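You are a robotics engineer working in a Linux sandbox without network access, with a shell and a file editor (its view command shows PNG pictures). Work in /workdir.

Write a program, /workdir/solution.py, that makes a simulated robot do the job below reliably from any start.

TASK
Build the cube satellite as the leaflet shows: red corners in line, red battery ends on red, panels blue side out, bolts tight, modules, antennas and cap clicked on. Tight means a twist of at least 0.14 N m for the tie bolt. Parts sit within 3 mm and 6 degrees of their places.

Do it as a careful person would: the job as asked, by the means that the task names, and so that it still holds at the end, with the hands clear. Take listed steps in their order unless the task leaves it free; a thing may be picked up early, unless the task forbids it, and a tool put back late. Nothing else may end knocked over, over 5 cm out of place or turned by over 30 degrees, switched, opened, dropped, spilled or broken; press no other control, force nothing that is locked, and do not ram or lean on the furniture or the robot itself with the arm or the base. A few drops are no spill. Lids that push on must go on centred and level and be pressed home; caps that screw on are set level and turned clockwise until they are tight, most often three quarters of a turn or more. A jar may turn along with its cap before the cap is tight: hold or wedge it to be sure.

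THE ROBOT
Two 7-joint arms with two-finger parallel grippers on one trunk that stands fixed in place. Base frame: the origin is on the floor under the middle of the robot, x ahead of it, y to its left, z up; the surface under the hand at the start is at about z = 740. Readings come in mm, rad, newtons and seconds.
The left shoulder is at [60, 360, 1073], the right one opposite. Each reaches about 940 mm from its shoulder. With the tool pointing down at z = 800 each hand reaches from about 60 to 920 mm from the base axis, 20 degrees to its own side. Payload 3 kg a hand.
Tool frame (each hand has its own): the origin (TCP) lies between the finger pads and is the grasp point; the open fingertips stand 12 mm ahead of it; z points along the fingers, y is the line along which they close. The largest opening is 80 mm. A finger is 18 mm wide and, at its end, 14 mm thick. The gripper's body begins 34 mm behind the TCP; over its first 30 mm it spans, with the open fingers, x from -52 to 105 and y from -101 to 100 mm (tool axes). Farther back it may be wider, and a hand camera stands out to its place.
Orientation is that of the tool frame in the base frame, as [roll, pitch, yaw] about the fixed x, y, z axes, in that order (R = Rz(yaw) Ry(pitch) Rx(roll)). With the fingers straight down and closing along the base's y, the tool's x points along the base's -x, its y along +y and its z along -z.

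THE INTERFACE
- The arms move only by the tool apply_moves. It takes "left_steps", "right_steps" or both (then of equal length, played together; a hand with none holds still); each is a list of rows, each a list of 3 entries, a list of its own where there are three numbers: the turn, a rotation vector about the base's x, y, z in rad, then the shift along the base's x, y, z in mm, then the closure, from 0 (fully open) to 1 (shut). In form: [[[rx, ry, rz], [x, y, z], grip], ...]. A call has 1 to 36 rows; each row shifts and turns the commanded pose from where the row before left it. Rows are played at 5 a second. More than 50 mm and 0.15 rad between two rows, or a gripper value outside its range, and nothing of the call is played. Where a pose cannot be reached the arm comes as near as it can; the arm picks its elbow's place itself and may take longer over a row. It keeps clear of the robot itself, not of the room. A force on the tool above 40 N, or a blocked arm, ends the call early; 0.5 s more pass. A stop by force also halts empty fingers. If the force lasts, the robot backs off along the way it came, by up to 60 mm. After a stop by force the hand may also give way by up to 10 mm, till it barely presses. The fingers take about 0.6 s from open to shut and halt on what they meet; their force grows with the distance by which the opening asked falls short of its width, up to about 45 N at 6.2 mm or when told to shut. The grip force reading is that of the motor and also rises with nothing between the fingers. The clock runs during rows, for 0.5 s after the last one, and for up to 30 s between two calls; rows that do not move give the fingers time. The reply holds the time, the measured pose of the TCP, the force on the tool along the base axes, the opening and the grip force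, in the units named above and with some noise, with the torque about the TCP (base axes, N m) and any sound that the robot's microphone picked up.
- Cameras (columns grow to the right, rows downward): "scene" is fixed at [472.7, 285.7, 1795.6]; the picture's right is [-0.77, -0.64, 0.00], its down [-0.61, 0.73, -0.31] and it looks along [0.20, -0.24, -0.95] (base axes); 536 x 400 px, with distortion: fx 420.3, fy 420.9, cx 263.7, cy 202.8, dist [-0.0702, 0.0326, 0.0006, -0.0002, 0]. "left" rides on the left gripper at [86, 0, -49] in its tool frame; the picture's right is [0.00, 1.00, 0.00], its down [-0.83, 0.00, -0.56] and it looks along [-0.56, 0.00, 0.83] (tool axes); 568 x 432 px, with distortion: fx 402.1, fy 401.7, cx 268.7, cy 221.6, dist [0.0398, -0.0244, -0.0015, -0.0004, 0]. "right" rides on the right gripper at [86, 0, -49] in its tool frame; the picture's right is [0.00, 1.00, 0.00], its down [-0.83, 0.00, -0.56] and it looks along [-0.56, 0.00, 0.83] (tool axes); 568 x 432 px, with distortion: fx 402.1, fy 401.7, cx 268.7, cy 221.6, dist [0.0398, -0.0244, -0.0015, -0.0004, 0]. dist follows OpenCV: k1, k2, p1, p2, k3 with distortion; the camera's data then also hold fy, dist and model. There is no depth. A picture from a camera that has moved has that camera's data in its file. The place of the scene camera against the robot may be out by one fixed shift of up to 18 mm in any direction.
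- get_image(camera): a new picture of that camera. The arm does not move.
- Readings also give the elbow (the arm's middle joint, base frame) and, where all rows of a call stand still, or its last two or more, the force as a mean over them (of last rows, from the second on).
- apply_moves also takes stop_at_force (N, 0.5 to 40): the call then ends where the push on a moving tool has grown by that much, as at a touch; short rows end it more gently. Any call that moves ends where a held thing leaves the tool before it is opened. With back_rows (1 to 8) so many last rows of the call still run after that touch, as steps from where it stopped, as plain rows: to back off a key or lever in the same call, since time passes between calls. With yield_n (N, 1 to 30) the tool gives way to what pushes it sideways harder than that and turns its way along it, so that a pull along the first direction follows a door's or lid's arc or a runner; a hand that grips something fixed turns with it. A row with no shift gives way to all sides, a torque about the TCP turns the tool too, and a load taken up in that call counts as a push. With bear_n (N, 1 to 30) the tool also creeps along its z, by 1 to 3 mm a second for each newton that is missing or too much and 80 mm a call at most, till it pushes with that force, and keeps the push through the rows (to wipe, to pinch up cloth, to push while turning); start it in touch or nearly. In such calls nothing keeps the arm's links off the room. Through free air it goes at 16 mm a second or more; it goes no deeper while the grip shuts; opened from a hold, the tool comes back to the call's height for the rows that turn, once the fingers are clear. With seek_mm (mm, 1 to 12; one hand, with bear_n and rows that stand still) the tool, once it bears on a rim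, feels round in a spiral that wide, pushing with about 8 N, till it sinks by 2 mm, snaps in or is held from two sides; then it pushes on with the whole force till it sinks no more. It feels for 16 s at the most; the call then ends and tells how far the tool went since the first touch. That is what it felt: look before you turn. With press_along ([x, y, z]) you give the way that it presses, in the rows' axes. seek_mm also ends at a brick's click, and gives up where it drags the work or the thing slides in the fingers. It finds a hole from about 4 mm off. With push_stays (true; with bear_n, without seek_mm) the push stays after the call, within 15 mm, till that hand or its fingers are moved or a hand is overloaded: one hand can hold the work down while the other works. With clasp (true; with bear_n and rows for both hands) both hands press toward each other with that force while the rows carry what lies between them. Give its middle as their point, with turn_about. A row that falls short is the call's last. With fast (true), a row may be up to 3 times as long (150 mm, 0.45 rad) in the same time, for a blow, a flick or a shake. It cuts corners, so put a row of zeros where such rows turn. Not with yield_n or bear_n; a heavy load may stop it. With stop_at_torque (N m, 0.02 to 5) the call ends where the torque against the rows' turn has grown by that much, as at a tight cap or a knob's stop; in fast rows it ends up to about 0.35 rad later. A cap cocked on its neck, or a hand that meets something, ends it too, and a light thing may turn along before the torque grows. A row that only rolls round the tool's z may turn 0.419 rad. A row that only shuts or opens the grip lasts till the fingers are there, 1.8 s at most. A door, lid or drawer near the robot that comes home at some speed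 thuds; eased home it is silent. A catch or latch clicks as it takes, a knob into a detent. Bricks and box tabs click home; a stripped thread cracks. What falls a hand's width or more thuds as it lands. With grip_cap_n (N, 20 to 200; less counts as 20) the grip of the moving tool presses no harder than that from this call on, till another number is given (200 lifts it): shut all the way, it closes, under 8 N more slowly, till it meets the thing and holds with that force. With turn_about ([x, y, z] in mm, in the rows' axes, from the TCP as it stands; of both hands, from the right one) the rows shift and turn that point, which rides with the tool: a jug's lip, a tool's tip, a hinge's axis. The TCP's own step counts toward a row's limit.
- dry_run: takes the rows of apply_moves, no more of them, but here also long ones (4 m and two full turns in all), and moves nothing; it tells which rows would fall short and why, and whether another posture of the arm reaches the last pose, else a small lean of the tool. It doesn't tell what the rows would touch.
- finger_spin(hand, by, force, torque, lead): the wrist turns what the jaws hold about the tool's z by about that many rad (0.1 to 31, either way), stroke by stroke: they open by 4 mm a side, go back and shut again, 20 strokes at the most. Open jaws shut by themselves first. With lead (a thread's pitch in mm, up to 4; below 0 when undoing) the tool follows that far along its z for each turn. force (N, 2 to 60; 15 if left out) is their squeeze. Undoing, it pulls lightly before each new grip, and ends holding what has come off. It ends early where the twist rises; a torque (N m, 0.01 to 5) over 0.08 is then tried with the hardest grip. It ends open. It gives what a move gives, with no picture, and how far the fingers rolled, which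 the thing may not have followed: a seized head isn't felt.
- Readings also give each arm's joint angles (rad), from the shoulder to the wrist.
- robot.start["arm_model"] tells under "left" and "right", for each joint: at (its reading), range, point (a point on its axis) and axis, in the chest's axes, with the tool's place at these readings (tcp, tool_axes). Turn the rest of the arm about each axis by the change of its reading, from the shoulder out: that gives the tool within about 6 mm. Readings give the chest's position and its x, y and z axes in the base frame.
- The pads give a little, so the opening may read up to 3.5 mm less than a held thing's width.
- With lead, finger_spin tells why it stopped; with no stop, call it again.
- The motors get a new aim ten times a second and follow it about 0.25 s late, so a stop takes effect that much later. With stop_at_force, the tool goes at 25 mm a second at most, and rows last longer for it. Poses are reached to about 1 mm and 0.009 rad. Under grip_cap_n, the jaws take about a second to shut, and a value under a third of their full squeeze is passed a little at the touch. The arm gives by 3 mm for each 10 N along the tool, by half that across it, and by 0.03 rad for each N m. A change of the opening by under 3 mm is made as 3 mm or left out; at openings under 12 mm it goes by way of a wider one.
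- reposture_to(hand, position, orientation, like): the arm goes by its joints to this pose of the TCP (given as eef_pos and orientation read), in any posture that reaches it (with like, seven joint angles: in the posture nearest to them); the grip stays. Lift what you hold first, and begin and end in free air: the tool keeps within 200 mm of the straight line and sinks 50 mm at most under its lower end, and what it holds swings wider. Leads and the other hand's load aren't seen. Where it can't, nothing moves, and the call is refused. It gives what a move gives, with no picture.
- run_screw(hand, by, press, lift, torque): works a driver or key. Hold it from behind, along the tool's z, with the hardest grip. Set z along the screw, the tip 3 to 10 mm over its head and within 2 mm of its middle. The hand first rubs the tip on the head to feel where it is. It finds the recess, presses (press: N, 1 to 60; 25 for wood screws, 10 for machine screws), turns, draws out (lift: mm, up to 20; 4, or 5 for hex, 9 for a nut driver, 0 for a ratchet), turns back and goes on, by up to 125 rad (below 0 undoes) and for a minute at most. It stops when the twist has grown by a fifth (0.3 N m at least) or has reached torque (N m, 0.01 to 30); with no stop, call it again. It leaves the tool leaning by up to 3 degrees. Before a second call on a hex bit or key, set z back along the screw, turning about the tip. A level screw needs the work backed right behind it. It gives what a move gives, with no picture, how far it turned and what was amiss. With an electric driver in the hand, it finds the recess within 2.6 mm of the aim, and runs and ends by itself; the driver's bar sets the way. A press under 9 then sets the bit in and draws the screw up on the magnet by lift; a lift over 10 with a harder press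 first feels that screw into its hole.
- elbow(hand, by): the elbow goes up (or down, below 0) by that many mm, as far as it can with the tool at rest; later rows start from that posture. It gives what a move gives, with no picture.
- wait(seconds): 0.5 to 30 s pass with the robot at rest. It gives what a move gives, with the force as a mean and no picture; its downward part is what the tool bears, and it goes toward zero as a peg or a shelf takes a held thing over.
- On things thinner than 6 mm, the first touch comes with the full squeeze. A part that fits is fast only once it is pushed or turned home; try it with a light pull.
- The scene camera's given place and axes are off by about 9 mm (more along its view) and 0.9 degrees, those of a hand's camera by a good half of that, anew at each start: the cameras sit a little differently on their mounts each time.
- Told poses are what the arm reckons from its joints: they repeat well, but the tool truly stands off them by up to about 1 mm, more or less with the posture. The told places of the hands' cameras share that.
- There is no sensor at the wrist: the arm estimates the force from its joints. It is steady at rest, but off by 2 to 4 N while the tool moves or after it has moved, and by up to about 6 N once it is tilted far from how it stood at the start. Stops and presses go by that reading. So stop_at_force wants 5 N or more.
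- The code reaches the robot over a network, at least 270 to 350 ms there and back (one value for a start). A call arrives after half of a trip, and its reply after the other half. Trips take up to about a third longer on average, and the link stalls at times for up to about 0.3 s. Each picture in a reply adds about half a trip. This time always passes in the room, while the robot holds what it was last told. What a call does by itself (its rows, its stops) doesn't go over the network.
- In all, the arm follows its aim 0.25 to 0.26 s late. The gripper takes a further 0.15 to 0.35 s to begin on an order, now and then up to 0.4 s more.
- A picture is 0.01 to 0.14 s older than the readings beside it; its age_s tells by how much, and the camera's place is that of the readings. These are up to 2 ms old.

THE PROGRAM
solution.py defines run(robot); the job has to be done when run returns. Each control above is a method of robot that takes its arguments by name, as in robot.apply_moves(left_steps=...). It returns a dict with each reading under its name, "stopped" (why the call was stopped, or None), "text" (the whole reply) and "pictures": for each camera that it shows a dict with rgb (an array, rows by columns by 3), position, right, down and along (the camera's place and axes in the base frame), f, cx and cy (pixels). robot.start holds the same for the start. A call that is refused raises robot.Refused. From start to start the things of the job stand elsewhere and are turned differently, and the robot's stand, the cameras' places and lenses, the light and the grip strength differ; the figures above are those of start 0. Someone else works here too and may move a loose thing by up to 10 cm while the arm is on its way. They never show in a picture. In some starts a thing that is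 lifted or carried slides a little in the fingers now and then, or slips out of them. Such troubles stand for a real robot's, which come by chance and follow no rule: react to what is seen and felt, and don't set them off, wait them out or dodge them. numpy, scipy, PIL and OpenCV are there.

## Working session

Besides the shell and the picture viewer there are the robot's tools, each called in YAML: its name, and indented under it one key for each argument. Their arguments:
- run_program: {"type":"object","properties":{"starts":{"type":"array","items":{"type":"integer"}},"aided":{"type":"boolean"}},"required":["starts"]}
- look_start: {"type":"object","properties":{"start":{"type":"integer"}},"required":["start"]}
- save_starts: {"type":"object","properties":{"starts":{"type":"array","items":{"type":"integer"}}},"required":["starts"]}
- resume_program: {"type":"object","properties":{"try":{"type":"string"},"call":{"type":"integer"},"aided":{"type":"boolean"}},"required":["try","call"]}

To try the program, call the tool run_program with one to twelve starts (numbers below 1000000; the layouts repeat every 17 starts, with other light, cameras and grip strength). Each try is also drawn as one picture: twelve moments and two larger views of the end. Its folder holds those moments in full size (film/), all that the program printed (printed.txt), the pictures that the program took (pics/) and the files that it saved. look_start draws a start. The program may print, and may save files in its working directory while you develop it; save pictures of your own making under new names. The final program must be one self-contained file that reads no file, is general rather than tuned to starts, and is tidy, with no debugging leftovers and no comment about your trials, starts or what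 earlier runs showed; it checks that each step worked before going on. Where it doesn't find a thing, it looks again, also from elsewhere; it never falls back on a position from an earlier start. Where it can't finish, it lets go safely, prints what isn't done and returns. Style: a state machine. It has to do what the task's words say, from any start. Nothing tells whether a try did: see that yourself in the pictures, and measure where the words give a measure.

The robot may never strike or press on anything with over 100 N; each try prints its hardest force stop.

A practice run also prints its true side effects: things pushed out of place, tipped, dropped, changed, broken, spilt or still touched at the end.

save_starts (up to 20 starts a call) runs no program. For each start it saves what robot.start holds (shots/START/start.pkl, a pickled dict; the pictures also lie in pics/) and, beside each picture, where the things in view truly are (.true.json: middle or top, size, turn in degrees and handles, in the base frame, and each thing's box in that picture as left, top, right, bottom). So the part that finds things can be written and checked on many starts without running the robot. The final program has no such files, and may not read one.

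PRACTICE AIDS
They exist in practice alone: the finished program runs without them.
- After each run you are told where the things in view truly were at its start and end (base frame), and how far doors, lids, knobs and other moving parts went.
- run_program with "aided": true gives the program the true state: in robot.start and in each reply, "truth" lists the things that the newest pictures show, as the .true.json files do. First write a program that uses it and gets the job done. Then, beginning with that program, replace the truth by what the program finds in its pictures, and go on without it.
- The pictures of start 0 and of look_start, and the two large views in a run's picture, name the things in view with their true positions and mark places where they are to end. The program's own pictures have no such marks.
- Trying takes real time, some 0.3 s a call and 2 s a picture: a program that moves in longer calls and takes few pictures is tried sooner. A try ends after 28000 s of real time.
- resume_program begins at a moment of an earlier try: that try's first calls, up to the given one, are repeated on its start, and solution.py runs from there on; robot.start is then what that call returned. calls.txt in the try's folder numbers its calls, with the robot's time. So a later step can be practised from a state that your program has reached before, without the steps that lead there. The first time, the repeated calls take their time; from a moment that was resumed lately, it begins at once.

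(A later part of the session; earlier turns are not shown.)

```bash
cd /workdir; cat src/f_world.py
```

```text
# ------------------------------------------------------- world and planning

HOVER = 45.0
# hand is the tool's pose at the pick, spin the part's turn at its place.
Move = namedtuple('Move', 'cost arm grip hand spin place')
NO_MOVE = Move(np.inf, None, None, None, None, None)


class Ground:
    """The highest points of the things, for keeping the hand above them."""

    def __init__(self, scene, floor=TABLE):
        points = np.vstack([np.zeros((0, 3))] + [placed(where, shape.skin) for shape, where in scene])
        points = points[np.argsort(-points[:, 2])]
        self.points = points[np.unique(np.round(points[:, :2]) @ (1, 1e4), return_index=True)[1]]
        self.floor = floor

    def lift(self, body, where, margin):
        """How far a body has to rise to be above everything."""
        bottom, middle = body.lowest(where) - margin, placed(where, body.centre)
        near = self.points[self.points[:, 2] > bottom]
        near = near[norm(near[:, :2] - middle[:2], axis=1) < body.radius + 2 * margin]
        hits = body.first_hit(placed(inv(where), near), where[2, :3], margin)
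        return max(self.floor - bottom, -hits.min(initial=np.inf))

    def hand_lift(self, hand, opening, finger_margin, palm_margin):
        return max(self.lift(fingers(round(opening, 1)), hand, finger_margin), self.lift(PALM, hand, palm_margin))

    def crowding(self, hand, opening):
        """The cost of coming down to a pose of the hand; endless where it would touch."""
        if self.hand_lift(hand, opening, 0.2, 5) > 0:
            return np.inf
        return (1.5 * (self.lift(PALM, hand, 8) > 0)
                + 1.5 * (self.lift(fingers(round(opening, 1)), shifted(hand, -1.5 * UP), 0.2) > 0)
                + 0.5 * (self.lift(fingers(round(opening + 6, 1)), hand, 0.2) > 0))

    def headroom(self, hand, opening, load):
        """How far the hand has to rise to pass; load is a shape with its pose in the hand, or None."""
        return max(self.hand_lift(hand, opening, 12, 15), self.lift(load[0], hand @ load[1], 12) if load else -np.inf)

    def route(self, arm, goal, load):
        """Poses that lead to a goal just high enough."""
        way = [arm.aim] + arm.between(arm.aim, goal, 30)
        heights = np.array([hand[2, 3] for hand in way])
        lifts = [self.headroom(hand, arm.opening, load) for hand in way]
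        clear = np.maximum(heights, maximum_filter1d(heights + lifts, 3))
        clear = np.minimum(np.maximum.accumulate(clear), np.maximum.accumulate(clear[::-1])[::-1])
        way = [shifted(hand, UP * lift) for hand, lift in zip(way, clear - heights)]
        return way + [way[-1], goal] if clear[-1] > heights[-1] + 1 else way


class World:
    """All things and what is known of their poses."""

    def __init__(self):
        shapes = Catalogue()
        kind = kinds(shapes)
        self.jig, self.pads = Thing('jig', shapes.jig), shapes.pads
        self.holders = [
            Holder('cradle', shapes.cradle, kind['cell'], CELL_SLOTS, 5, 0, 950, (0.3, 2, 0.03, 0.002, 0.002, 0.01)),
            Holder('bolt block', shapes.bolt_block, kind['bolt'], BOLT_SLOTS, 40, 10, 400, LEANING),
            Holder('antenna stand', shapes.antenna_stand, kind['antenna'], ANTENNA_SLOTS, 9, 0, 250,
                   (0.3, 0.3, 0.1, 0.03, 0.03, 0.001)),
            Holder('panel rack', shapes.panel_rack, kind['panel'], PANEL_SLOTS, 12, 0, 4000,
                   (0.08, 2, 0.08, 0.005, 0.05, 0.005))]
        counts = {holder.holds.name: len(holder.slots) for holder in self.holders}
        self.parts = [Thing(name, kind[name].shape, kind[name]) for name in kind for _ in range(counts.get(name, 1))]
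        self.things = [self.jig] + self.holders + self.parts
        self.places = leaflet(self.jig, {part.name: part for part in self.parts})
        self.calibrated, self.area = False, None

    @property
    def surveyed(self):
        return self.area is not None

    def holder_of(self, part):
        return next((holder for holder in self.holders if holder.holds is part.kind), None)

    def scene(self, *without):
        return [(thing.shape, thing.pose) for thing in self.things if thing.pose is not None and thing not in without]

    def anchor(self, picture, host, *loose):
        """Corrects where a picture was taken by how a holder, or the jig with its storeys, shows in it.

        loose are things in the way, as shapes with rough poses. Gives the arm's error at that pose.
        """
        things = [host] if host in self.holders else [self.jig] + [
            part for part in self.parts if part.place and part.name.endswith(('deck', 'plate'))]
        shape, where = stacked(*(thing.shape for thing in things)), things[0].pose
        picture.hiders += [(*thing, 1.5) for thing in loose]
        fit = track([picture], shape, where, self.scene(*things), FIXED)
        error = (fit.pose[:3, 3] - where[:3, 3]) * confirms(fit, shape, where)
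        picture.taken_from(shifted(picture.hand, -error))
        return error

    def ground(self, *without):
        """Until all things are found, the hand stays above the tallest there could be."""
        return Ground(self.scene(*without), TABLE if self.surveyed else TABLE + 125)

    def is_vacant(self, shape, where, *without):
        """Whether a shape at this pose would be clear of the insides of the known things."""
        points = placed(where, 0.9 * shape.skin[::5] + 0.1 * shape.centre)
        for other, other_where in self.scene(*without):
            local = placed(inv(other_where), points)
            if norm(local.mean(0) - other.centre) < other.radius + shape.radius:
                twin = other is shape and norm(local.mean(0) - shape.skin.mean(0)) < 12
                if twin or (other.colour_at(local) != '').mean() > 0.2:
                    return False
        return True

    def leaflet_risk(self, hands):
        """The cost of hand poses that reach to where the leaflet may lean, behind the jig."""
        corners = (hands @ np.transpose([(112, 0, -42, 1), (0, 101, -34, 1), (0, -101, -34, 1)]))
        beyond = corners[..., 0, :] - self.jig.pose[0, 3] - 135 - 0.55 * (corners[..., 2, :] - TABLE)
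        return np.clip(beyond.max(-1) / 20, 0, 1)

    def mark_area(self):
        """Notes a grid of spots that are surely on the table, as they lie amid the things found on it."""
        known = np.float32([thing.last_seen[:2] for thing in self.things if thing.last_seen is not None])
        hull = cv2.convexHull(known)
        grid = itertools.product(*(np.arange(low + 20, high, 20) for low, high in zip(known.min(0), known.max(0))))
        self.area = np.array([spot for spot in grid if cv2.pointPolygonTest(hull, tuple(map(float, spot)), True) > -25])

    def free_spots(self, part):
        """A few spots on the table with room for a part and a hand."""
        grid, points = self.area, self.ground(part).points[::4]
        needed = np.maximum(part.shape.radius, 75 * (points[:, 2] > TABLE + 36))
        room = np.array([(norm(points[:, :2] - spot, axis=1) - needed).min() for spot in grid])
        score = np.minimum(room, 70) - 0.12 * norm(grid - self.jig.pose[:2, 3], axis=1) - 0.1 * grid[:, 0]
        spots = []
        for index in np.argsort(-score):
            if room[index] > 5 and all(norm(grid[index] - spot) > 90 for spot in spots):
                spots.append(grid[index])
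        return spots[:4]


class Planner:
    """Chooses arm and grip for a part, and a stop on the way where no grip serves for both ends."""

    def __init__(self, world, arms, part, barred, ignored=None, rough=False):
        self.world, self.arms, self.part, self.barred = world, arms, part, barred
        self.kind = Kind(part.name, part.shape, rough_grips(part.shape, part.pose)) if rough else part.kind
        self.all_hands = self.kind.spins @ np.reshape([grip.hand for grip in self.kind.grips], (-1, 1, 4, 4))
        self.ground, self.spots, self.crowdings = world.ground(part, ignored), world.free_spots(part), {}

    def strain(self, arm, hands, rise):
        return arm.strain(hands, rise) + self.world.leaflet_risk(hands)

    def cheapest(self, hands, strains, opening):
        """The least cost among some poses of the hand, and the index of that pose."""
        best = np.inf, None
        for index in np.argsort(strains):
            if strains[index] >= best[0]:
                break
            key = hands[index].tobytes(), opening
            if key not in self.crowdings:
                self.crowdings[key] = self.ground.crowding(hands[index], opening)
            if strains[index] + self.crowdings[key] < best[0]:
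                best = strains[index] + self.crowdings[key], index
        return best

    def direct(self, start, place):
        """The best move from a pose of the part to a place."""
        picks, puts = start @ self.all_hands, place.above(place.release) @ self.all_hands
        options = []
        for arm in self.arms:
            here, there = self.strain(arm, picks, HOVER), self.strain(arm, puts, place.mouth - place.release + 15)
            for k, grip in enumerate(self.kind.grips):
                extra = grip.cost + 0.3 * arm.parked + 3 * self.barred[arm.side, grip.hand.tobytes()]
                options.append((extra + here[k].min() + there[k].min(), extra, arm, k, here[k], there[k]))
        best = NO_MOVE
        for least, extra, arm, k, here, there in sorted(options, key=lambda option: option[0]):
            if least >= best.cost:
                break
            grip = self.kind.grips[k]
            pick_cost, i = self.cheapest(picks[k], here, grip.opening)
            put_cost, j = self.cheapest(puts[k], there + pick_cost, grip.width + 1.5)
            if extra + put_cost < best.cost:
                spin = self.kind.spins[j] @ inv(self.kind.spins[i])
                best = Move(extra + put_cost, arm, grip, picks[k, i], spin, place)
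        return best

    def holder_stops(self):
        others = [part.pose[:3, 3] for part in self.world.parts if part is not self.part and part.pose is not None]
        holder = self.world.holder_of(self.part)
        return [place for slot in (holder.slots if holder else ()) for place in slot
                if all(norm(place.pose[:3, 3] - other) > 12 for other in others)]

    def table_stops(self, rest, tips=()):
        """Places on the table in a way of lying. A part set down tipped, but well short of its balance, falls flat."""
        def middle(pitch, roll):
            return placed(self.kind.lying(at(pitch=pitch, roll=roll) @ rest), self.kind.shape.centre)[2]

        tipped = [at()] + [at(pitch=pitch, roll=roll) for tip in tips for pitch, roll in ((tip, 0), (0, tip))
                           if middle(1.4 * pitch, 1.4 * roll) > middle(1.3 * pitch, 1.3 * roll)]
        return [Place(self.kind, None, self.kind.lying(at(*spot, 0, yaw) @ tip @ rest, TABLE), 0)
                for spot in self.spots for yaw in range(0, 360, 45) for tip in tipped]

    def by_way_of(self, start, stops, place):
        best = NO_MOVE
        for stop in stops:
            first = self.direct(start, stop)
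            if first.cost + 2 < best.cost:
                total = first.cost + 2 + self.direct(stop.pose, place).cost
                best = min(best, first._replace(cost=total), key=lambda move: move.cost)
        return best

    def righting(self, start):
        """A move that lays a fallen part down nearer to its usual way up."""
        def askew(where):
            return np.degrees(np.arccos(np.clip(where[2, :3] @ self.kind.rests[0][2, :3], -1, 1)))

        rests = [rest for rest in self.kind.rests if askew(rest) < askew(start) - 30]
        stops = self.holder_stops() or [
            stop for rest in rests for stop in self.table_stops(rest, (-12, 12, -24, 24))]
        moves = [self.direct(start, stop) for stop in stops if askew(start) > 20]
        return min(moves, key=lambda move: move.cost + (askew(move.place.pose) / 20 if move.place else 0),
                   default=NO_MOVE)

    def moves_aside(self):
        """The moves that take the part to a free spot and leave it the same way up, the best first."""
        start, kind = self.part.pose, self.part.kind
        rest = max((rest @ spin for rest in kind.rests for spin in kind.spins), key=lambda rest: rest[2, :3] @ start[2, :3])
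        moves = [self.direct(start, stop) for stop in self.table_stops(rest)]
        return sorted((move for move in moves if move.arm), key=lambda move: move.cost)

    def plan(self, start, place):
        """The next move that brings the part from a pose nearer to its place."""
        move = self.direct(start, place)
        if move.arm is None:
            move = self.by_way_of(start, self.holder_stops() or self.table_stops(self.kind.rests[0]), place)
        return move if move.arm else self.righting(start)

    def with_part_held(self, arm, held, width, places):
        """The best place and turn for a part as it sits in the fingers."""
        best = NO_MOVE
        for place in places:
            hands = place.above(place.release) @ self.kind.spins @ inv(held)
            cost, k = self.cheapest(hands, self.strain(arm, hands, place.mouth - place.release + 15), width + 1.5)
            if cost < best.cost:
                best = NO_MOVE._replace(cost=cost, spin=self.kind.spins[k], place=place)
        return best

    def working_pose(self, hands, opening):
        """The arm and the pose among these that suit best for working on the part."""
        options = [(*self.cheapest(hands, self.strain(arm, hands, 25) + 0.7 * arm.parked, opening), arm)
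                   for arm in self.arms]
        cost, index, arm = min(options, key=lambda option: option[0])
        if index is None:
            raise Mishap(f'no hand gets at the {self.part.name}')
        return arm, hands[index]
```

```bash
cd /workdir; sed -n 1,290p src/h_job.py
```

```text
# ------------------------------------------------------- the state machine

MOST_TRIES = 16
TOUCH, NUDGE, PRESS = 6, 8, 27
TIGHT = 0.2
# Distance, side and lean of the views for calibration, and the point of the jig that each aims at.
JIG_VIEWS = [(240, 80, 10, (0, 0, 0)), (290, 40, -12, (0, -60, 0)), (180, 15, 4, (-10, 0, 0)),
             (250, 0, 20, (0, 50, 0)), (290, -40, -12, (-40, 0, 0)), (240, -80, 10, (0, 0, 0)),
             (190, -30, -12, (-20, -20, 0)), (220, 55, -12, (0, 0, 0))]
# A spiral of shifts along and across the camera's view that are tried while a part does not go in.
FEELERS = [(0.33 * k ** 0.65 * np.cos(2.4 * k), 0.17 * k ** 0.65 * np.sin(2.4 * k)) for k in [0, *range(32)]]


class Job:
    """Each state is a method that returns the next state."""

    def __init__(self, robot):
        self.world = World()
        self.hands = Hands(robot, self.world)
        self.todo = list(self.world.places)
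        self.part = self.move = self.origin = self.held = self.gripped = self.mishap = None
        self.tries = self.tries_at_pick = self.presses = self.feeler = 0
        self.barred, self.error = Counter(), np.zeros(3)

    @property
    def arm(self):
        return self.hands.arm

    @property
    def grip_key(self):
        return self.move.arm.side, self.move.grip.hand.tobytes()

    @property
    def height(self):
        """How high the held part is above its seat."""
        return self.arm.pose[2, 3] - self.hand_at(0)[2, 3]

    @property
    def loose_bolts(self):
        return [part for part in self.world.parts if part.name == 'bolt' and part.place and not part.fast]

    def planner(self, part, **options):
        return Planner(self.world, self.hands.arms, part, self.barred, **options)

    def run(self):
        state = self.find_jig
        while state:
            state = self.step(state)

    def step(self, state):
        try:
            return state()
        except Mishap as mishap:
            self.mishap = mishap
            self.tries += 1
            return self.recover if self.tries < MOST_TRIES else self.give_up

    # Finding the things

    def jig_in(self, picture):
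        jig = self.world.jig
        fits = search([picture], jig.shape, [at(z=22)], [], UNCALIBRATED, TABLE + np.array([-9, 0, 9]))
        return fits[0].pose if fits and is_sure(fits[0], jig.shape) else None

    def find_jig(self):
        for picture in itertools.chain(map(Arm.look, self.hands.arms), self.hands.sweep()):
            where = self.jig_in(picture)
            if where is not None:
                self.world.jig.seen_at(at(*where[:2, 3], TABLE + 22, yaw_of(where)))
                return self.calibrate
        raise Mishap('the jig is not in sight')

    def jig_views(self, arm):
        """Pictures of the jig from many sides, each with the jig's pose before the camera."""
        jig, views = self.world.jig, []
        for distance, side, lean, offset in JIG_VIEWS:
            picture = self.hands.view(arm, placed(jig.pose, offset), distance, side + 5 * self.tries, lean)
            where = self.jig_in(picture) if picture else None
            if where is not None:
                views.append((picture, inv(picture.camera) @ refine([picture], jig.shape, where, [], LOOSE).pose))
            if len(views) == 6:
                break
        return views

    def calibrate(self):
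        """Finds how each camera sits on its hand, from views of the jig and of the finger pads."""
        jig, pads = self.world.jig, self.world.pads
        for arm in self.hands.arms:
            views = self.jig_views(arm)
            if len(views) < 3:
                raise Mishap('the jig shows in too few views')
            sightings = [(jig.shape, seen, picture.hand) for picture, seen in views]
            mount, where = calibrate(sightings, jig.pose)
            # Only the fingers stand still from picture to picture.
            still = dict(views[0][0].raw, rgb=np.median([picture.raw['rgb'] for picture, _ in views], axis=0))
            fit = track([Picture(still, pose(), mount, arm.gain)], pads, pose(), [], PADS)
            if fit.edges > 0.6:
                mount, where = calibrate(sightings + [(pads, inv(mount) @ fit.pose, None)], jig.pose)
            if np.median([apart(picture.hand @ mount @ seen, where)[0] for picture, seen in views]) > 2.5:
                raise Mishap('the views of the jig do not agree')
            if arm is self.hands.arms[0]:
                jig.seen_at(at(*where[:2, 3], TABLE + 22, yaw_of(where)))
            arm.mount = mount
            arm.correct_by(jig.pose[:3, 3] - where[:3, 3])
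        self.world.calibrated = True
        return self.survey

    def whole_in(self, picture, shape, rest):
        """The pose of a shape that stands on the table in full view, or None."""
        for fit in search([picture], shape, [rest], self.world.scene()):
            inside = picture.sample(picture.valid, picture.project(placed(fit.pose, shape.skin))[0]).mean()
            if is_sure(fit, shape) and inside > 0.9 and self.world.is_vacant(shape, fit.pose):
                return fit.pose
        return None

    def survey(self):
        world = self.world
        missing = [thing for thing in world.holders + world.parts if thing.pose is None and not world.holder_of(thing)]
        for picture in self.hands.sweep():
            for thing in missing:
                if thing in world.holders:
                    self.find_holder(thing, picture)
                else:
                    where = self.whole_in(picture, thing.shape, thing.kind.rests[0])
                    if where is not None:
                        thing.seen_at(where)
            missing = [thing for thing in missing if thing.pose is None]
            if not missing:
                break
        if any(holder.pose is None for holder in world.holders):
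            raise Mishap('not in sight: ' + ', '.join(thing.name for thing in missing))
        return self.take_stock

    def find_holder(self, holder, picture):
        """Finds a full holder anew, and which way round each part stands in it."""
        parts = [part for part in self.world.parts if part.kind is holder.holds]
        for thing in [holder] + parts:
            thing.pose = None
        where = self.whole_in(picture, holder.full, holder.rest)
        if where is None:
            return False
        holder.seen_at(where @ inv(holder.rest))
        for part, slot in zip(parts, holder.slots):
            part.seen_at(slot[0].pose)
        for part, slot in zip(parts, holder.slots):
            fits = [refine([picture], part.shape, place.pose, self.world.scene(part), LEANING) for place in slot]
            if merit(fits[1]) > merit(fits[0]) + 0.25:
                part.seen_at(slot[1].pose)
        return True

    def take_stock(self):
        """Looks straight at each holder, since at a picture's edge one slot may pass for the next."""
        for holder in self.world.holders:
            pictures = self.hands.views_of(placed(holder.pose @ holder.rest, holder.full.centre), 290)
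            if not any(self.find_holder(holder, picture) for picture in pictures):
                raise Mishap(f'the {holder.name} is not where it seemed')
        self.world.mark_area()
        self.tries = 0
        return self.choose

    def likely_spots(self, part):
        """Yields where a lost part was last, then wherever something like it shows."""
        if part.last_seen is not None:
            yield part.last_seen
        for picture in self.hands.sweep():
            fits = search([picture], part.shape, part.kind.rests, self.world.scene(), LOOSE)
            for fit in fits[:2]:
                if merit(fit) > 0.85 * part.shape.sure and self.world.is_vacant(part.shape, fit.pose):
                    yield placed(fit.pose, part.shape.centre)

    def locate(self):
        """Looks for the part on the table, and then on top of the other things."""
        part, shape = self.part, self.part.shape
        part.pose = None
        scene = self.world.scene()
        for spot in self.likely_spots(part):
            pictures = list(self.hands.views_of(spot, 240))
            for options in ({}, {'split': True}, {'freedom': LOOSE, 'levels': TABLE + np.arange(4, 125, 11)}):
                fits = search(pictures, shape, part.kind.rests, scene, **options)
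                for fit in [fit for fit in fits if self.world.is_vacant(shape, fit.pose)][:3]:
                    freer = track(pictures, shape, fit.pose, scene, LOOSE)
                    fit = right_way_up(pictures, shape, freer if merit(freer) > merit(fit) + 0.08 else fit, scene)
                    if is_sure(fit, shape) and self.world.is_vacant(shape, fit.pose):
                        part.seen_at(fit.pose)
                        return self.choose
        self.tries += 3
        raise Mishap(f'the {part.name} is not in sight')

    # Taking a part to its place

    def choose(self):
        """Decides what to do next for the first open step of the leaflet."""
        if not self.todo:
            return self.finish
        if self.tries >= MOST_TRIES:
            return self.give_up
        if self.loose_bolts and self.todo[0].kind.name != 'bolt':
            return self.tighten
        kind = self.todo[0].kind
        parts = [part for part in self.world.parts if part.kind is kind and not part.place]
        for self.part in self.world.parts:
            if self.part.pose is None and (self.part.kind is kind or self.part.last_seen is not None):
                return self.locate
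        for self.part in parts:
            for place in self.todo:
                height = place.height_of(self.part) if place.kind is kind else None
                if height is not None:
                    self.move = NO_MOVE._replace(place=place)
                    if kind.name == 'panel':
                        return self.seat
                    if self.is_home(height):
                        return self.accept
                    if self.presses < 3:
                        return self.press
        holder = self.world.holder_of(parts[0])
        strays = [part for part in parts if holder and holder.seat_of(part) is None]
        plans = [(self.planner(part).plan(part.pose, self.todo[0]), part) for part in strays or parts]
        self.move, self.part = min(plans, key=lambda plan: plan[0].cost)
        return self.approach if self.move.arm else self.make_room

    def ways_out(self):
        """Yields parts with moves that help where no grip serves: the part itself, or one that is in the way."""
        world, part, place = self.world, self.part, self.todo[0]
        planner = self.planner(part)
        yield from ((part, move) for move in planner.moves_aside() if planner.plan(move.place.pose, place).arm)
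        for other in world.parts:
            is_near = other.pose is not None and norm(other.last_seen - part.last_seen) < 90 + other.shape.radius
            if (is_near and other is not part and not other.place and not world.holder_of(other)
                    and self.planner(part, ignored=other).plan(part.pose, place).arm):
                yield from ((other, move) for move in self.planner(other).moves_aside())
        moves = self.planner(part, rough=True).moves_aside()
        yield from ((part, move) for move in moves if planner.plan(move.place.pose, place).arm)

    def make_room(self):
        for self.part, self.move in self.ways_out():
            return self.approach
        self.part.pose = None
        self.tries += 2
        raise Mishap(f'no grip takes the {self.part.name} to its place')

    def is_home(self, height):
        place = self.move.place
        if place.kind.clicks:
            return height < 2.5 and self.part.fast or height < 1.2 and self.presses >= 2
        return height < place.leeway

    def approach(self):
        """Looks at the part from just above it."""
        part, move = self.part, self.move
        put = move.place.above(move.place.release) @ move.spin @ inv(part.pose) @ move.hand
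        self.hands.take_turn(move.arm)
        if self.grip_key not in self.barred and not move.arm.reaches(move.hand, put):
            self.barred[self.grip_key] += 1
            return self.choose
        self.hands.travel(move.arm, shifted(move.hand, UP * HOVER), move.grip.opening)
        where = part.kind.unspun(self.close_look(move.arm.look()), part.pose)
        hand = where @ inv(part.pose) @ move.hand
        miss, angle = apart(hand, move.hand)
        part.seen_at(where)
        if miss > 8 or angle > 8 or move.arm.slack(hand) < 2:
            self.tries += 0.5
            return self.choose
        self.move = move._replace(hand=hand)
        return self.pick

    def close_look(self, picture):
        """The part's pose by a picture from nearby. One in a holder is measured against its seat."""
        part, holder, scene = self.part, self.world.holder_of(self.part), self.world.scene(self.part)
        seat = holder.seat_of(part) if holder else None
        if seat is not None:
            error = self.world.anchor(picture, holder)
            fit = track([picture], part.shape, seat, scene, holder.play, pose(seat[:3, 3], holder.pose[:3, :3]))
            return shifted(fit.pose if confirms(fit, part.shape, seat, 7) else seat, error)
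        fit = track([picture], part.shape, part.pose, scene, CLOSE_UP)
        if not confirms(fit, part.shape, part.pose):
            part.pose = None
            raise Mishap(f'the {part.name} is not where it was')
        return fit.pose

    def pick(self):
        arm, part, hand, grip = self.arm, self.part, self.move.hand, self.move.grip
        arm.move(shifted(hand, UP * (HOVER - 8)), step=10)
        touched = arm.move(hand, step=5, force=TOUCH + 1)
        if arm.pose[2, 3] > hand[2, 3] + 3:
            raise Mishap(f'the fingers met something above the {part.name}')
        if touched:
            arm.rise(1.5)
        arm.jaws(0)
        if grip.rough and arm.gap > 2:
            grip = grip._replace(width=arm.gap + 1)
```

```bash
cd /workdir; sed -n 290,560p src/h_job.py
```

```text
            grip = grip._replace(width=arm.gap + 1)
        if arm.stopped or abs(arm.gap + 1 - grip.width) > 3.5:
            arm.jaws(grip.opening)
            part.pose = None
            raise Mishap(f'the fingers missed the {part.name}')
        # The jaws centre the part between them.
        self.held = self.gripped = shifted(inv(hand) @ part.pose, placed(inv(arm.pose), hand[:3, 3]) * (1, 0, 1))
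        self.move, self.origin = self.move._replace(grip=grip), Place(part.kind, None, part.pose, 0)
        part.pose, part.fast = None, False
        self.presses, self.feeler, self.error, self.tries_at_pick = 0, 0, np.zeros(3), self.tries
        arm.rise(self.world.ground().hand_lift(arm.aim, 0, 0, 0).clip(0) + 8, step=8)
        return self.bring if part.shape.radius < 45 and self.move.place in self.todo else self.carry

    def bring(self):
        """Takes a small part to the jig low over the open table, where a fall does no harm."""
        arm, load = self.arm, (self.part.shape, self.held)
        where = arm.aim @ self.held
        front = self.world.jig.pose[:2, 3] - (140, 0)
        hand = shifted(arm.aim, np.append(front - where[:2, 3], TABLE + 24 - self.part.shape.lowest(where)))
        hand = shifted(hand, UP * max(self.world.ground().headroom(hand, 0, load), 0))
        if np.isfinite(arm.strain(hand)):
            self.hands.travel(arm, hand, 0, load, step=20)
        return self.carry

    def hand_at(self, height):
        """The hand's pose that has the held part that high above its seat."""
        return shifted(self.move.place.above(height), self.error) @ self.move.spin @ inv(self.held)

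    def carry(self):
        self.hands.travel(self.arm, self.hand_at(self.move.place.mouth + 17), 0, (self.part.shape, self.held))
        if self.arm.gap < self.move.grip.width - 6:
            raise Slip(f'the {self.part.name} is no longer between the fingers')
        return self.lower if self.move.grip.rough else self.align

    def align(self):
        """Measures the part in the fingers before two backgrounds, and its host beside it."""
        arm, shape, place = self.arm, self.part.shape, self.move.place
        earlier = arm.look()
        arm.move(self.hand_at(place.mouth + 9), step=8)
        picture = arm.look()
        earlier.taken_from(picture.hand)
        expected = picture.hand @ self.gripped
        where = self.part.kind.unspun(in_fingers([picture, earlier], shape, expected, []), expected)
        self.held = inv(picture.hand) @ where
        if place.host:
            self.error = self.world.anchor(picture, place.host, (shape, where))
        miss, angle = apart(self.hand_at(place.mouth + 9), arm.pose)
        if miss < 5 and angle < 3:
            return self.lower
        planner = self.planner(self.part)
        move = planner.with_part_held(arm, self.held, self.move.grip.width, [place])
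        self.tries += 0.5
        if move is NO_MOVE or self.tries > self.tries_at_pick + 4:
            return self.set_aside
        self.move = self.move._replace(spin=move.spin)
        return self.carry

    def lower(self):
        """Brings the part down into its place, and tells by the height whether it went in."""
        arm, place = self.arm, self.move.place
        across = unit(np.cross(UP, arm.pose[:3, 3] - placed(arm.pose, arm.mount[:3, 3])))
        along, aside = FEELERS[self.feeler]
        shift = along * np.cross(across, UP) + aside * across
        above, end = shifted(self.hand_at(place.mouth + 2.5), shift), place.release or -2.5
        arm.clicked = False
        arm.move(shifted(arm.aim, UP * (above[2, 3] - arm.aim[2, 3])), above, step=5)
        touched = arm.move(shifted(self.hand_at(max(place.mouth - 7, end)), shift), step=1.5, force=TOUCH)
        if not touched and end < place.mouth - 7:
            arm.move(shifted(self.hand_at(end), shift), step=2 if end < 0 else 4, force=TOUCH + 1)
        entered = not place.mouth or self.height < place.inside
        pushed = entered and place in self.todo and place.kind.clicks
        if pushed:
            arm.move(shifted(self.hand_at(-10), shift), step=1.5, force=PRESS)
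            entered = arm.clicked or self.height < place.inside - 1
        if entered:
            return self.release
        self.feeler += 1
        if self.feeler % 7 != 2 and self.feeler < len(FEELERS) and not pushed:
            return self.lower
        arm.rise(self.hand_at(place.mouth + 17)[2, 3] - arm.aim[2, 3], step=6)
        if self.feeler < len(FEELERS):
            return self.align
        self.tries += 2
        self.mishap = Mishap(f'the {self.part.name} does not go in')
        return self.set_aside

    def release(self):
        arm, grip, place, ground = self.arm, self.move.grip, self.move.place, self.world.ground()
        openings = [gap for gap in (max(grip.width + 7, 14), grip.width + 4.5, grip.width + 3)
                    if ground.lift(fingers(round(gap, 1)), arm.pose, 1) < 0]
        arm.jaws(min(openings[0], OPEN) if openings else grip.width + 2)
        self.part.last_seen = placed(arm.pose @ self.held, self.part.shape.centre)
        self.held = None
        arm.move(shifted(arm.aim, UP * 15), step=5)
        arm.rise(HOVER - 15)
        self.part.fast = arm.clicked
        self.tries += 0.5
        if not place.host:
            return self.locate
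        if place.host in self.world.holders or place.kind.name == 'panel':
            self.part.seen_at(place.pose @ self.move.spin)
            return self.choose
        return self.check

    def check(self):
        """Looks where the part has come to rest; from more sides unless it seems to be on its seat."""
        part, place, scene = self.part, self.move.place, self.world.scene(self.part)
        seat = place.pose @ self.move.spin if part.pose is None else min(
            place.pose @ part.kind.spins, key=lambda where: apart(where, part.pose)[1])
        pictures = []
        for picture in itertools.chain([self.arm.look()], self.hands.views_of(placed(seat, part.shape.centre), 190)):
            if place.host:
                self.world.anchor(picture, place.host, (part.shape, seat))
            pictures.append(picture)
            rough = max((refine(pictures, part.shape, shifted(seat, UP * height), scene, FIXED, reaches=(4, 2))
                         for height in np.arange(0, place.mouth + 3, 2.5)), key=merit)
            fit = track(pictures, part.shape, rough.pose, scene, SETTLED)
            fit = fit if merit(fit) > merit(rough) + 0.05 else rough
            shift, angle = part.kind.apart(fit.pose, seat)
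            if confirms(fit, part.shape, seat) and norm(shift[:2]) < 2 and angle < 4 and shift[2] < place.leeway:
                break
        if not confirms(fit, part.shape, seat):
            return self.locate
        part.seen_at(fit.pose)
        return self.choose

    def press(self):
        """Pushes a part that has entered its place home with the shut fingers."""
        part, place = self.part, self.move.place
        highest = part.shape.skin[:, 2].max() if abs(part.pose[2, 2]) > 0.7 else part.shape.skin[:, 0].max()
        top = pose(part.pose[:3, 3] + highest * (part.pose[:3, 2] if abs(part.pose[2, 2]) > 0.7 else UP))
        arm, hand = self.planner(part).working_pose(top @ PUSHES, 0)
        self.hands.travel(arm, shifted(hand, UP * 20), 0)
        arm.move(shifted(hand, UP * 5), step=6)
        arm.clicked = False
        force = PRESS + 5 * self.presses if part.kind.clicks else NUDGE
        self.presses += 1
        arm.move(shifted(hand, -UP * (place.height_of(part) + 0.65 * force)), step=2, force=force)
        arm.move(shifted(hand, UP * HOVER), step=15)
        part.fast |= arm.clicked
        arm.jaws(50)
        return self.check

    def seat(self):
        """Follows a panel down its grooves with the shut fingers, and feels where its top comes to rest."""
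        part, place = self.part, self.move.place
        below_top = part.shape.skin[:, 2].max() - 5
        hands = np.concatenate([pose(placed(place.pose, (-5, y, below_top))) @ PUSHES for y in (0, -12, 12)])
        crosswise = abs(hands[:, :3, 1] @ place.pose[:3, 0]) > 0.6
        arm, hand = self.planner(part).working_pose(hands[crosswise], 0)
        self.hands.travel(arm, shifted(hand, UP * (place.release + 20)), 0)
        touched = arm.move(hand, step=3, force=NUDGE + 3 * self.presses)
        height = arm.pose[2, 3] - hand[2, 3] - 5
        arm.rise(HOVER, step=15)
        arm.jaws(50)
        self.presses += 1
        if abs(height) < 3:
            return self.accept
        if touched and height > 0 and self.presses < 4:
            return self.seat
        part.pose = None
        raise Mishap('a panel is not down in its grooves')

    def accept(self):
        part, place = self.part, self.move.place
        part.seen_at(place.pose)
        part.place, part.fast = place, False
        self.todo.remove(place)
        self.tries = self.presses = 0
        self.barred.clear()
        return self.choose

    def tighten(self):
        """Turns a bolt down its thread until its twist rises."""
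        bolt = self.part = self.loose_bolts[0]
        arm, hand = self.planner(bolt).working_pose(pose(bolt.pose[:3, 3]) @ TURNING, 30)
        self.hands.travel(arm, shifted(hand, UP * HOVER), 30)
        hand = shifted(hand, self.world.anchor(arm.look(), bolt.place.host))
        arm.move(shifted(hand, UP * 18), step=15)
        arm.move(hand, step=4, force=TOUCH + 1)
        if arm.pose[2, 3] > hand[2, 3] + 3:
            raise Mishap('the fingers met something above the bolt')
        for _ in range(4):
            angle, tight = arm.spin(25, TIGHT, PITCH)
            bolt.turned += angle
            if tight:
                break
        arm.jaws(32)
        arm.rise(HOVER)
        if not tight or bolt.turned / 2 / np.pi * PITCH < THREAD / 2:
            raise Mishap('a bolt does not run down its thread')
        bolt.fast, self.tries = True, 0
        return self.choose

    # When something goes wrong, and the end

    def set_aside(self):
        """Puts the held part back into its holder or on the table, to take it anew."""
        planner = self.planner(self.part)
        stops = planner.holder_stops() or [stop for rest in self.part.kind.rests for stop in planner.table_stops(rest)]
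        for some in (stops, [] if self.world.holder_of(self.part) else [self.origin]):
            move = planner.with_part_held(self.arm, self.held, self.move.grip.width,
                                          [stop for stop in some if stop is not self.move.place])
            if move.place:
                break
        self.tries += 1
        if move is NO_MOVE or self.tries > MOST_TRIES + 2:
            return self.give_up
        self.move, self.feeler = self.move._replace(place=move.place, spin=move.spin), 0
        self.tries_at_pick = self.tries
        return self.carry

    def recover(self):
        """Gets the hand clear after a mishap and takes the job up again."""
        arm = self.arm
        if not self.world.surveyed:
            arm.rise(20)
            if self.world.jig.pose is None:
                return self.find_jig
            return self.survey if self.world.calibrated else self.calibrate
        if self.move.grip and self.part.pose is not None and self.move.arm is arm:
            self.barred[self.grip_key] += 1
        if self.held is not None and not isinstance(self.mishap, Slip):
            arm.rise(15, step=5)
            return self.carry if self.tries < self.tries_at_pick + 4 else self.set_aside
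        if self.held is not None:
            self.part.last_seen = np.append(placed(arm.pose @ self.held, self.part.shape.centre)[:2], TABLE + 20)
            self.held = None
        elif arm.opening == 0 and self.move.grip:
            arm.jaws(self.move.grip.opening)
        arm.rise(max(self.world.ground().hand_lift(arm.aim, arm.opening, 10, 10), 25), step=10)
        return self.choose

    def give_up(self):
        """Says why it stops. What the hand still holds is let go in touch with the table, or with what is below."""
        print(f'Stopped: {self.mishap}')
        arm = self.arm
        if self.held is not None and not isinstance(self.mishap, Slip):
            shape = self.part.shape
            for spot in self.world.free_spots(self.part):
                hand = shifted(arm.aim, np.append(spot, TABLE + 100) - placed(arm.aim @ self.held, shape.centre))
                if np.isfinite(arm.strain(hand)):
                    with contextlib.suppress(Mishap):
                        self.hands.travel(arm, hand, 0, (shape, self.held))
                        break
            with contextlib.suppress(Mishap):
                drop = shape.lowest(arm.aim @ self.held) - TABLE + 3
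                arm.move(shifted(arm.aim, -UP * drop), step=5, force=TOUCH)
            arm.jaws(min(self.move.grip.width + 12, OPEN))
        with contextlib.suppress(Mishap):
            arm.rise(HOVER, step=10)
        return self.finish

    def finish(self):
        for arm in self.hands.arms:
            try:
                self.hands.park(arm)
            except Mishap as mishap:
                print(f'The {arm.side} arm did not get back: {mishap}')
        left = [place.kind.name for place in self.todo] + ['tightening a bolt'] * len(self.loose_bolts)
        print('Not done: ' + ', '.join(left) if left else 'The satellite is built.')


def run(robot):
    Job(robot).run()
```

```bash
cd /workdir; cat src/d_arm.py; ls runs | tail -30
```

```text
# -------------------------------------------------------------------- arms

OPEN = 80.0
PALM = Body([box(21, 101, (-110, -34)), box((-52, 0), 17, (-82, -45)), box((0, 112), 18, (-85, -42)),
             rod(0, 0, 46, (-207, -110)), rod(0, 0, 65, (-280, -150))])
TABLE_COLOUR = np.array([1, 0.97, 0.91])


class Mishap(Exception):
    """A step did not go as planned."""


class Slip(Mishap):
    """The part has left the fingers."""


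class Arm:
    """One arm with its fingers and its camera."""

    def __init__(self, robot, side):
        self.robot, self.side = robot, side
        self.sign = 1 if side == 'left' else -1
        self.shoulder = np.add(robot.start['chest position'], robot.start['arm_model'][side]['point'][0])
        self.home = tool(*(self.shoulder + (575, 190 * self.sign, -70)))
        self.mount, self.bias = MOUNT, np.zeros(3)
        self.read(robot.start)
        self.aim, self.opening, self.first_joints = self.pose, OPEN, self.joints
        self.parked = self.clicked = False
        gain = TABLE_COLOUR / np.median(robot.start['pictures'][side]['rgb'].reshape(-1, 3), axis=0).clip(1)
        self.gain = gain / gain.mean()

    def read(self, reply):
        axes = Rotation.from_euler('xyz', reply[f'{self.side}_orientation']).as_matrix()
        self.pose = pose(reply[f'{self.side}_eef_pos'] + self.bias, axes)
        self.gap, self.push = reply[f'{self.side}_finger_gap'], norm(reply[f'{self.side}_contact_force'])
        self.joints, self.stopped, self.text = reply[f'{self.side}_joint angles'], reply['stopped'], reply['text']

    def call(self, control, **arguments):
        try:
            self.read(getattr(self.robot, control)(**arguments))
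        except self.robot.Refused as refusal:
            raise Mishap(f'{control} was refused: {refusal}') from refusal
        self.clicked |= bool(re.search('heard.*(snap|click)', self.text))

    def correct_by(self, shift):
        """Adds a shift to all readings of the hand's place from now on."""
        self.bias, self.pose, self.aim = self.bias + shift, shifted(self.pose, shift), shifted(self.aim, shift)

    def look(self):
        raw = self.robot.get_image(camera=self.side)['pictures'][self.side]
        return Picture(raw, self.pose, self.mount, self.gain, self.gap)

    def slack(self, hands):
        """How many mm of reach are left at these poses of the hand."""
        along = hands[..., :3, 2]
        wrist = hands[..., :3, 3] - 207 * along - self.shoulder
        axial = (wrist * along).sum(-1)
        return 719 - np.hypot(axial, norm(wrist - axial[..., None] * along, axis=-1) - 88)

    def roll(self, hands):
        """The hand's yaw as the wrist can take it, and how far that is from the middle of its range."""
        wrist = hands[..., :3, 3] - 207 * hands[..., :3, 2] - self.shoulder
        middle = np.degrees(np.arctan2(wrist[..., 1], wrist[..., 0])) - 45 * self.sign
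        yaw = np.degrees(np.arctan2(-hands[..., 1, 0] - hands[..., 0, 1], hands[..., 1, 1] - hands[..., 0, 0]))
        roll = (yaw - middle + 180) % 360 - 180
        return middle + roll, roll

    def strain(self, hands, rise=0.0):
        """How awkward these poses are, also when raised; endless where they are out of reach."""
        slack = np.minimum(self.slack(hands), self.slack(shifted(hands, UP * rise)))
        yaw, roll = self.roll(hands)
        lean = 180 - tilt_of(hands)
        strain = ((lean / 30) ** 2 + np.maximum(20 - slack, 0) / 10 + np.maximum(abs(roll) - 135, 0) / 25
                  + 0.15 * (1 - np.cos(np.radians(yaw))))
        return np.where((slack > 5) & (abs(roll) < 163) & (lean < 55), strain, np.inf)

    def between(self, a, b, step, angle=0.14):
        """Evenly spaced poses after a and up to b."""
        ends = []
        for hand in (a, b):
            yaw = self.roll(hand)[0]
            lean = turn_of(hand[:3, :3] @ tool(yaw=yaw)[:3, :3].T)
            ends.append(np.r_[hand[:3, 3], lean, yaw])
        change = ends[1] - ends[0]
        turns = norm(change[3:6]) + abs(np.radians(change[6]))
        count = int(np.ceil(max(norm(change[:3]) / step, turns / angle, 1)))
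        return [pose(mix[:3], turn(mix[3:6]) @ tool(yaw=mix[6])[:3, :3])
                for mix in np.linspace(*ends, count + 1)[1:]]

    def rows(self, way, step, angle=0.145):
        poses = [self.aim]
        for goal in way:
            poses += self.between(poses[-1], goal, step, angle)
        return [[turn_of(b[:3, :3] @ a[:3, :3].T).tolist(), (b[:3, 3] - a[:3, 3]).tolist(), 1 - self.opening / OPEN]
                for a, b in zip(poses, poses[1:])]

    def reaches(self, *way):
        rows = self.rows(way, 250, 0.7)
        try:
            return 'fall short' not in self.robot.dry_run(**{f'{self.side}_steps': rows})['text']
        except self.robot.Refused:
            return True

    def move(self, *way, step=40, force=None):
        """Goes through the poses. With a force it may end at a touch, and tells whether it did."""
        rows = self.rows(way + way[-1:], step)
        options = {'stop_at_force': force} if force else {}
        for first in range(0, len(rows), 36):
            self.call('apply_moves', **{f'{self.side}_steps': rows[first:first + 36]}, **options)
            if self.stopped:
                self.aim = self.pose
                if 'left the tool' in self.stopped:
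                    raise Slip(self.stopped)
                if force and 'force' in self.stopped:
                    return True
                raise Mishap(self.stopped)
        miss, angle = apart(way[-1], self.pose)
        if self.push > 9 or force and miss > 2.5 and 'out of reach' not in self.text:
            self.aim = way[-1]
            if force:
                return True
        else:
            self.aim = self.pose if miss > 2.5 else halfway(way[-1], self.pose)
        if miss > 6 or angle > 4:
            raise Mishap('the hand did not arrive')
        return False

    def is_wound_up(self):
        """Whether the shoulder's joints have run far round, so that they may come to their ends."""
        return abs(self.joints[1]) > 0.3 and max(abs(self.joints[0]), abs(self.joints[2])) > 1.9

    def unwind(self):
        """Takes a posture like the first one, with the hand where it is."""
        angles = Rotation.from_matrix(self.aim[:3, :3]).as_euler('xyz')
        self.call('reposture_to', hand=self.side, position=(self.aim[:3, 3] - self.bias).tolist(),
                  orientation=angles.tolist(), like=list(self.first_joints))
        self.aim = self.pose

    def rise(self, by, step=25):
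        self.move(shifted(self.aim, UP * by), step=step)

    def jaws(self, opening):
        self.opening = opening
        self.call('apply_moves', **{f'{self.side}_steps': [[[0, 0, 0], [0, 0, 0], 1 - opening / OPEN]] * 3})
        if self.stopped:
            self.aim = self.pose

    def spin(self, by, torque, pitch):
        """Turns a bolt clockwise with the fingers. Tells how far, and whether it came tight."""
        self.call('finger_spin', hand=self.side, by=by, force=15, torque=torque, lead=pitch)
        self.aim, self.opening = self.pose, min(self.gap, OPEN)
        rolled = re.search(r'rolled: (-?[\d.]+)', self.text)
        return float(rolled[1]) if rolled else 0.0, 'rose to the torque' in self.text


030_start2
030_start4
030_start7
030_start8
031_start1
031_start18
032_start14
032_start15
032_start16
032_start19
032_start20
032_start22
032_start24
032_start25
032_start26
032_start27
032_start29
032_start35
033_start101
033_start102
033_start103
033_start104
033_start105
033_start106
033_start107
033_start108
033_start109
033_start110
033_start111
033_start112
```

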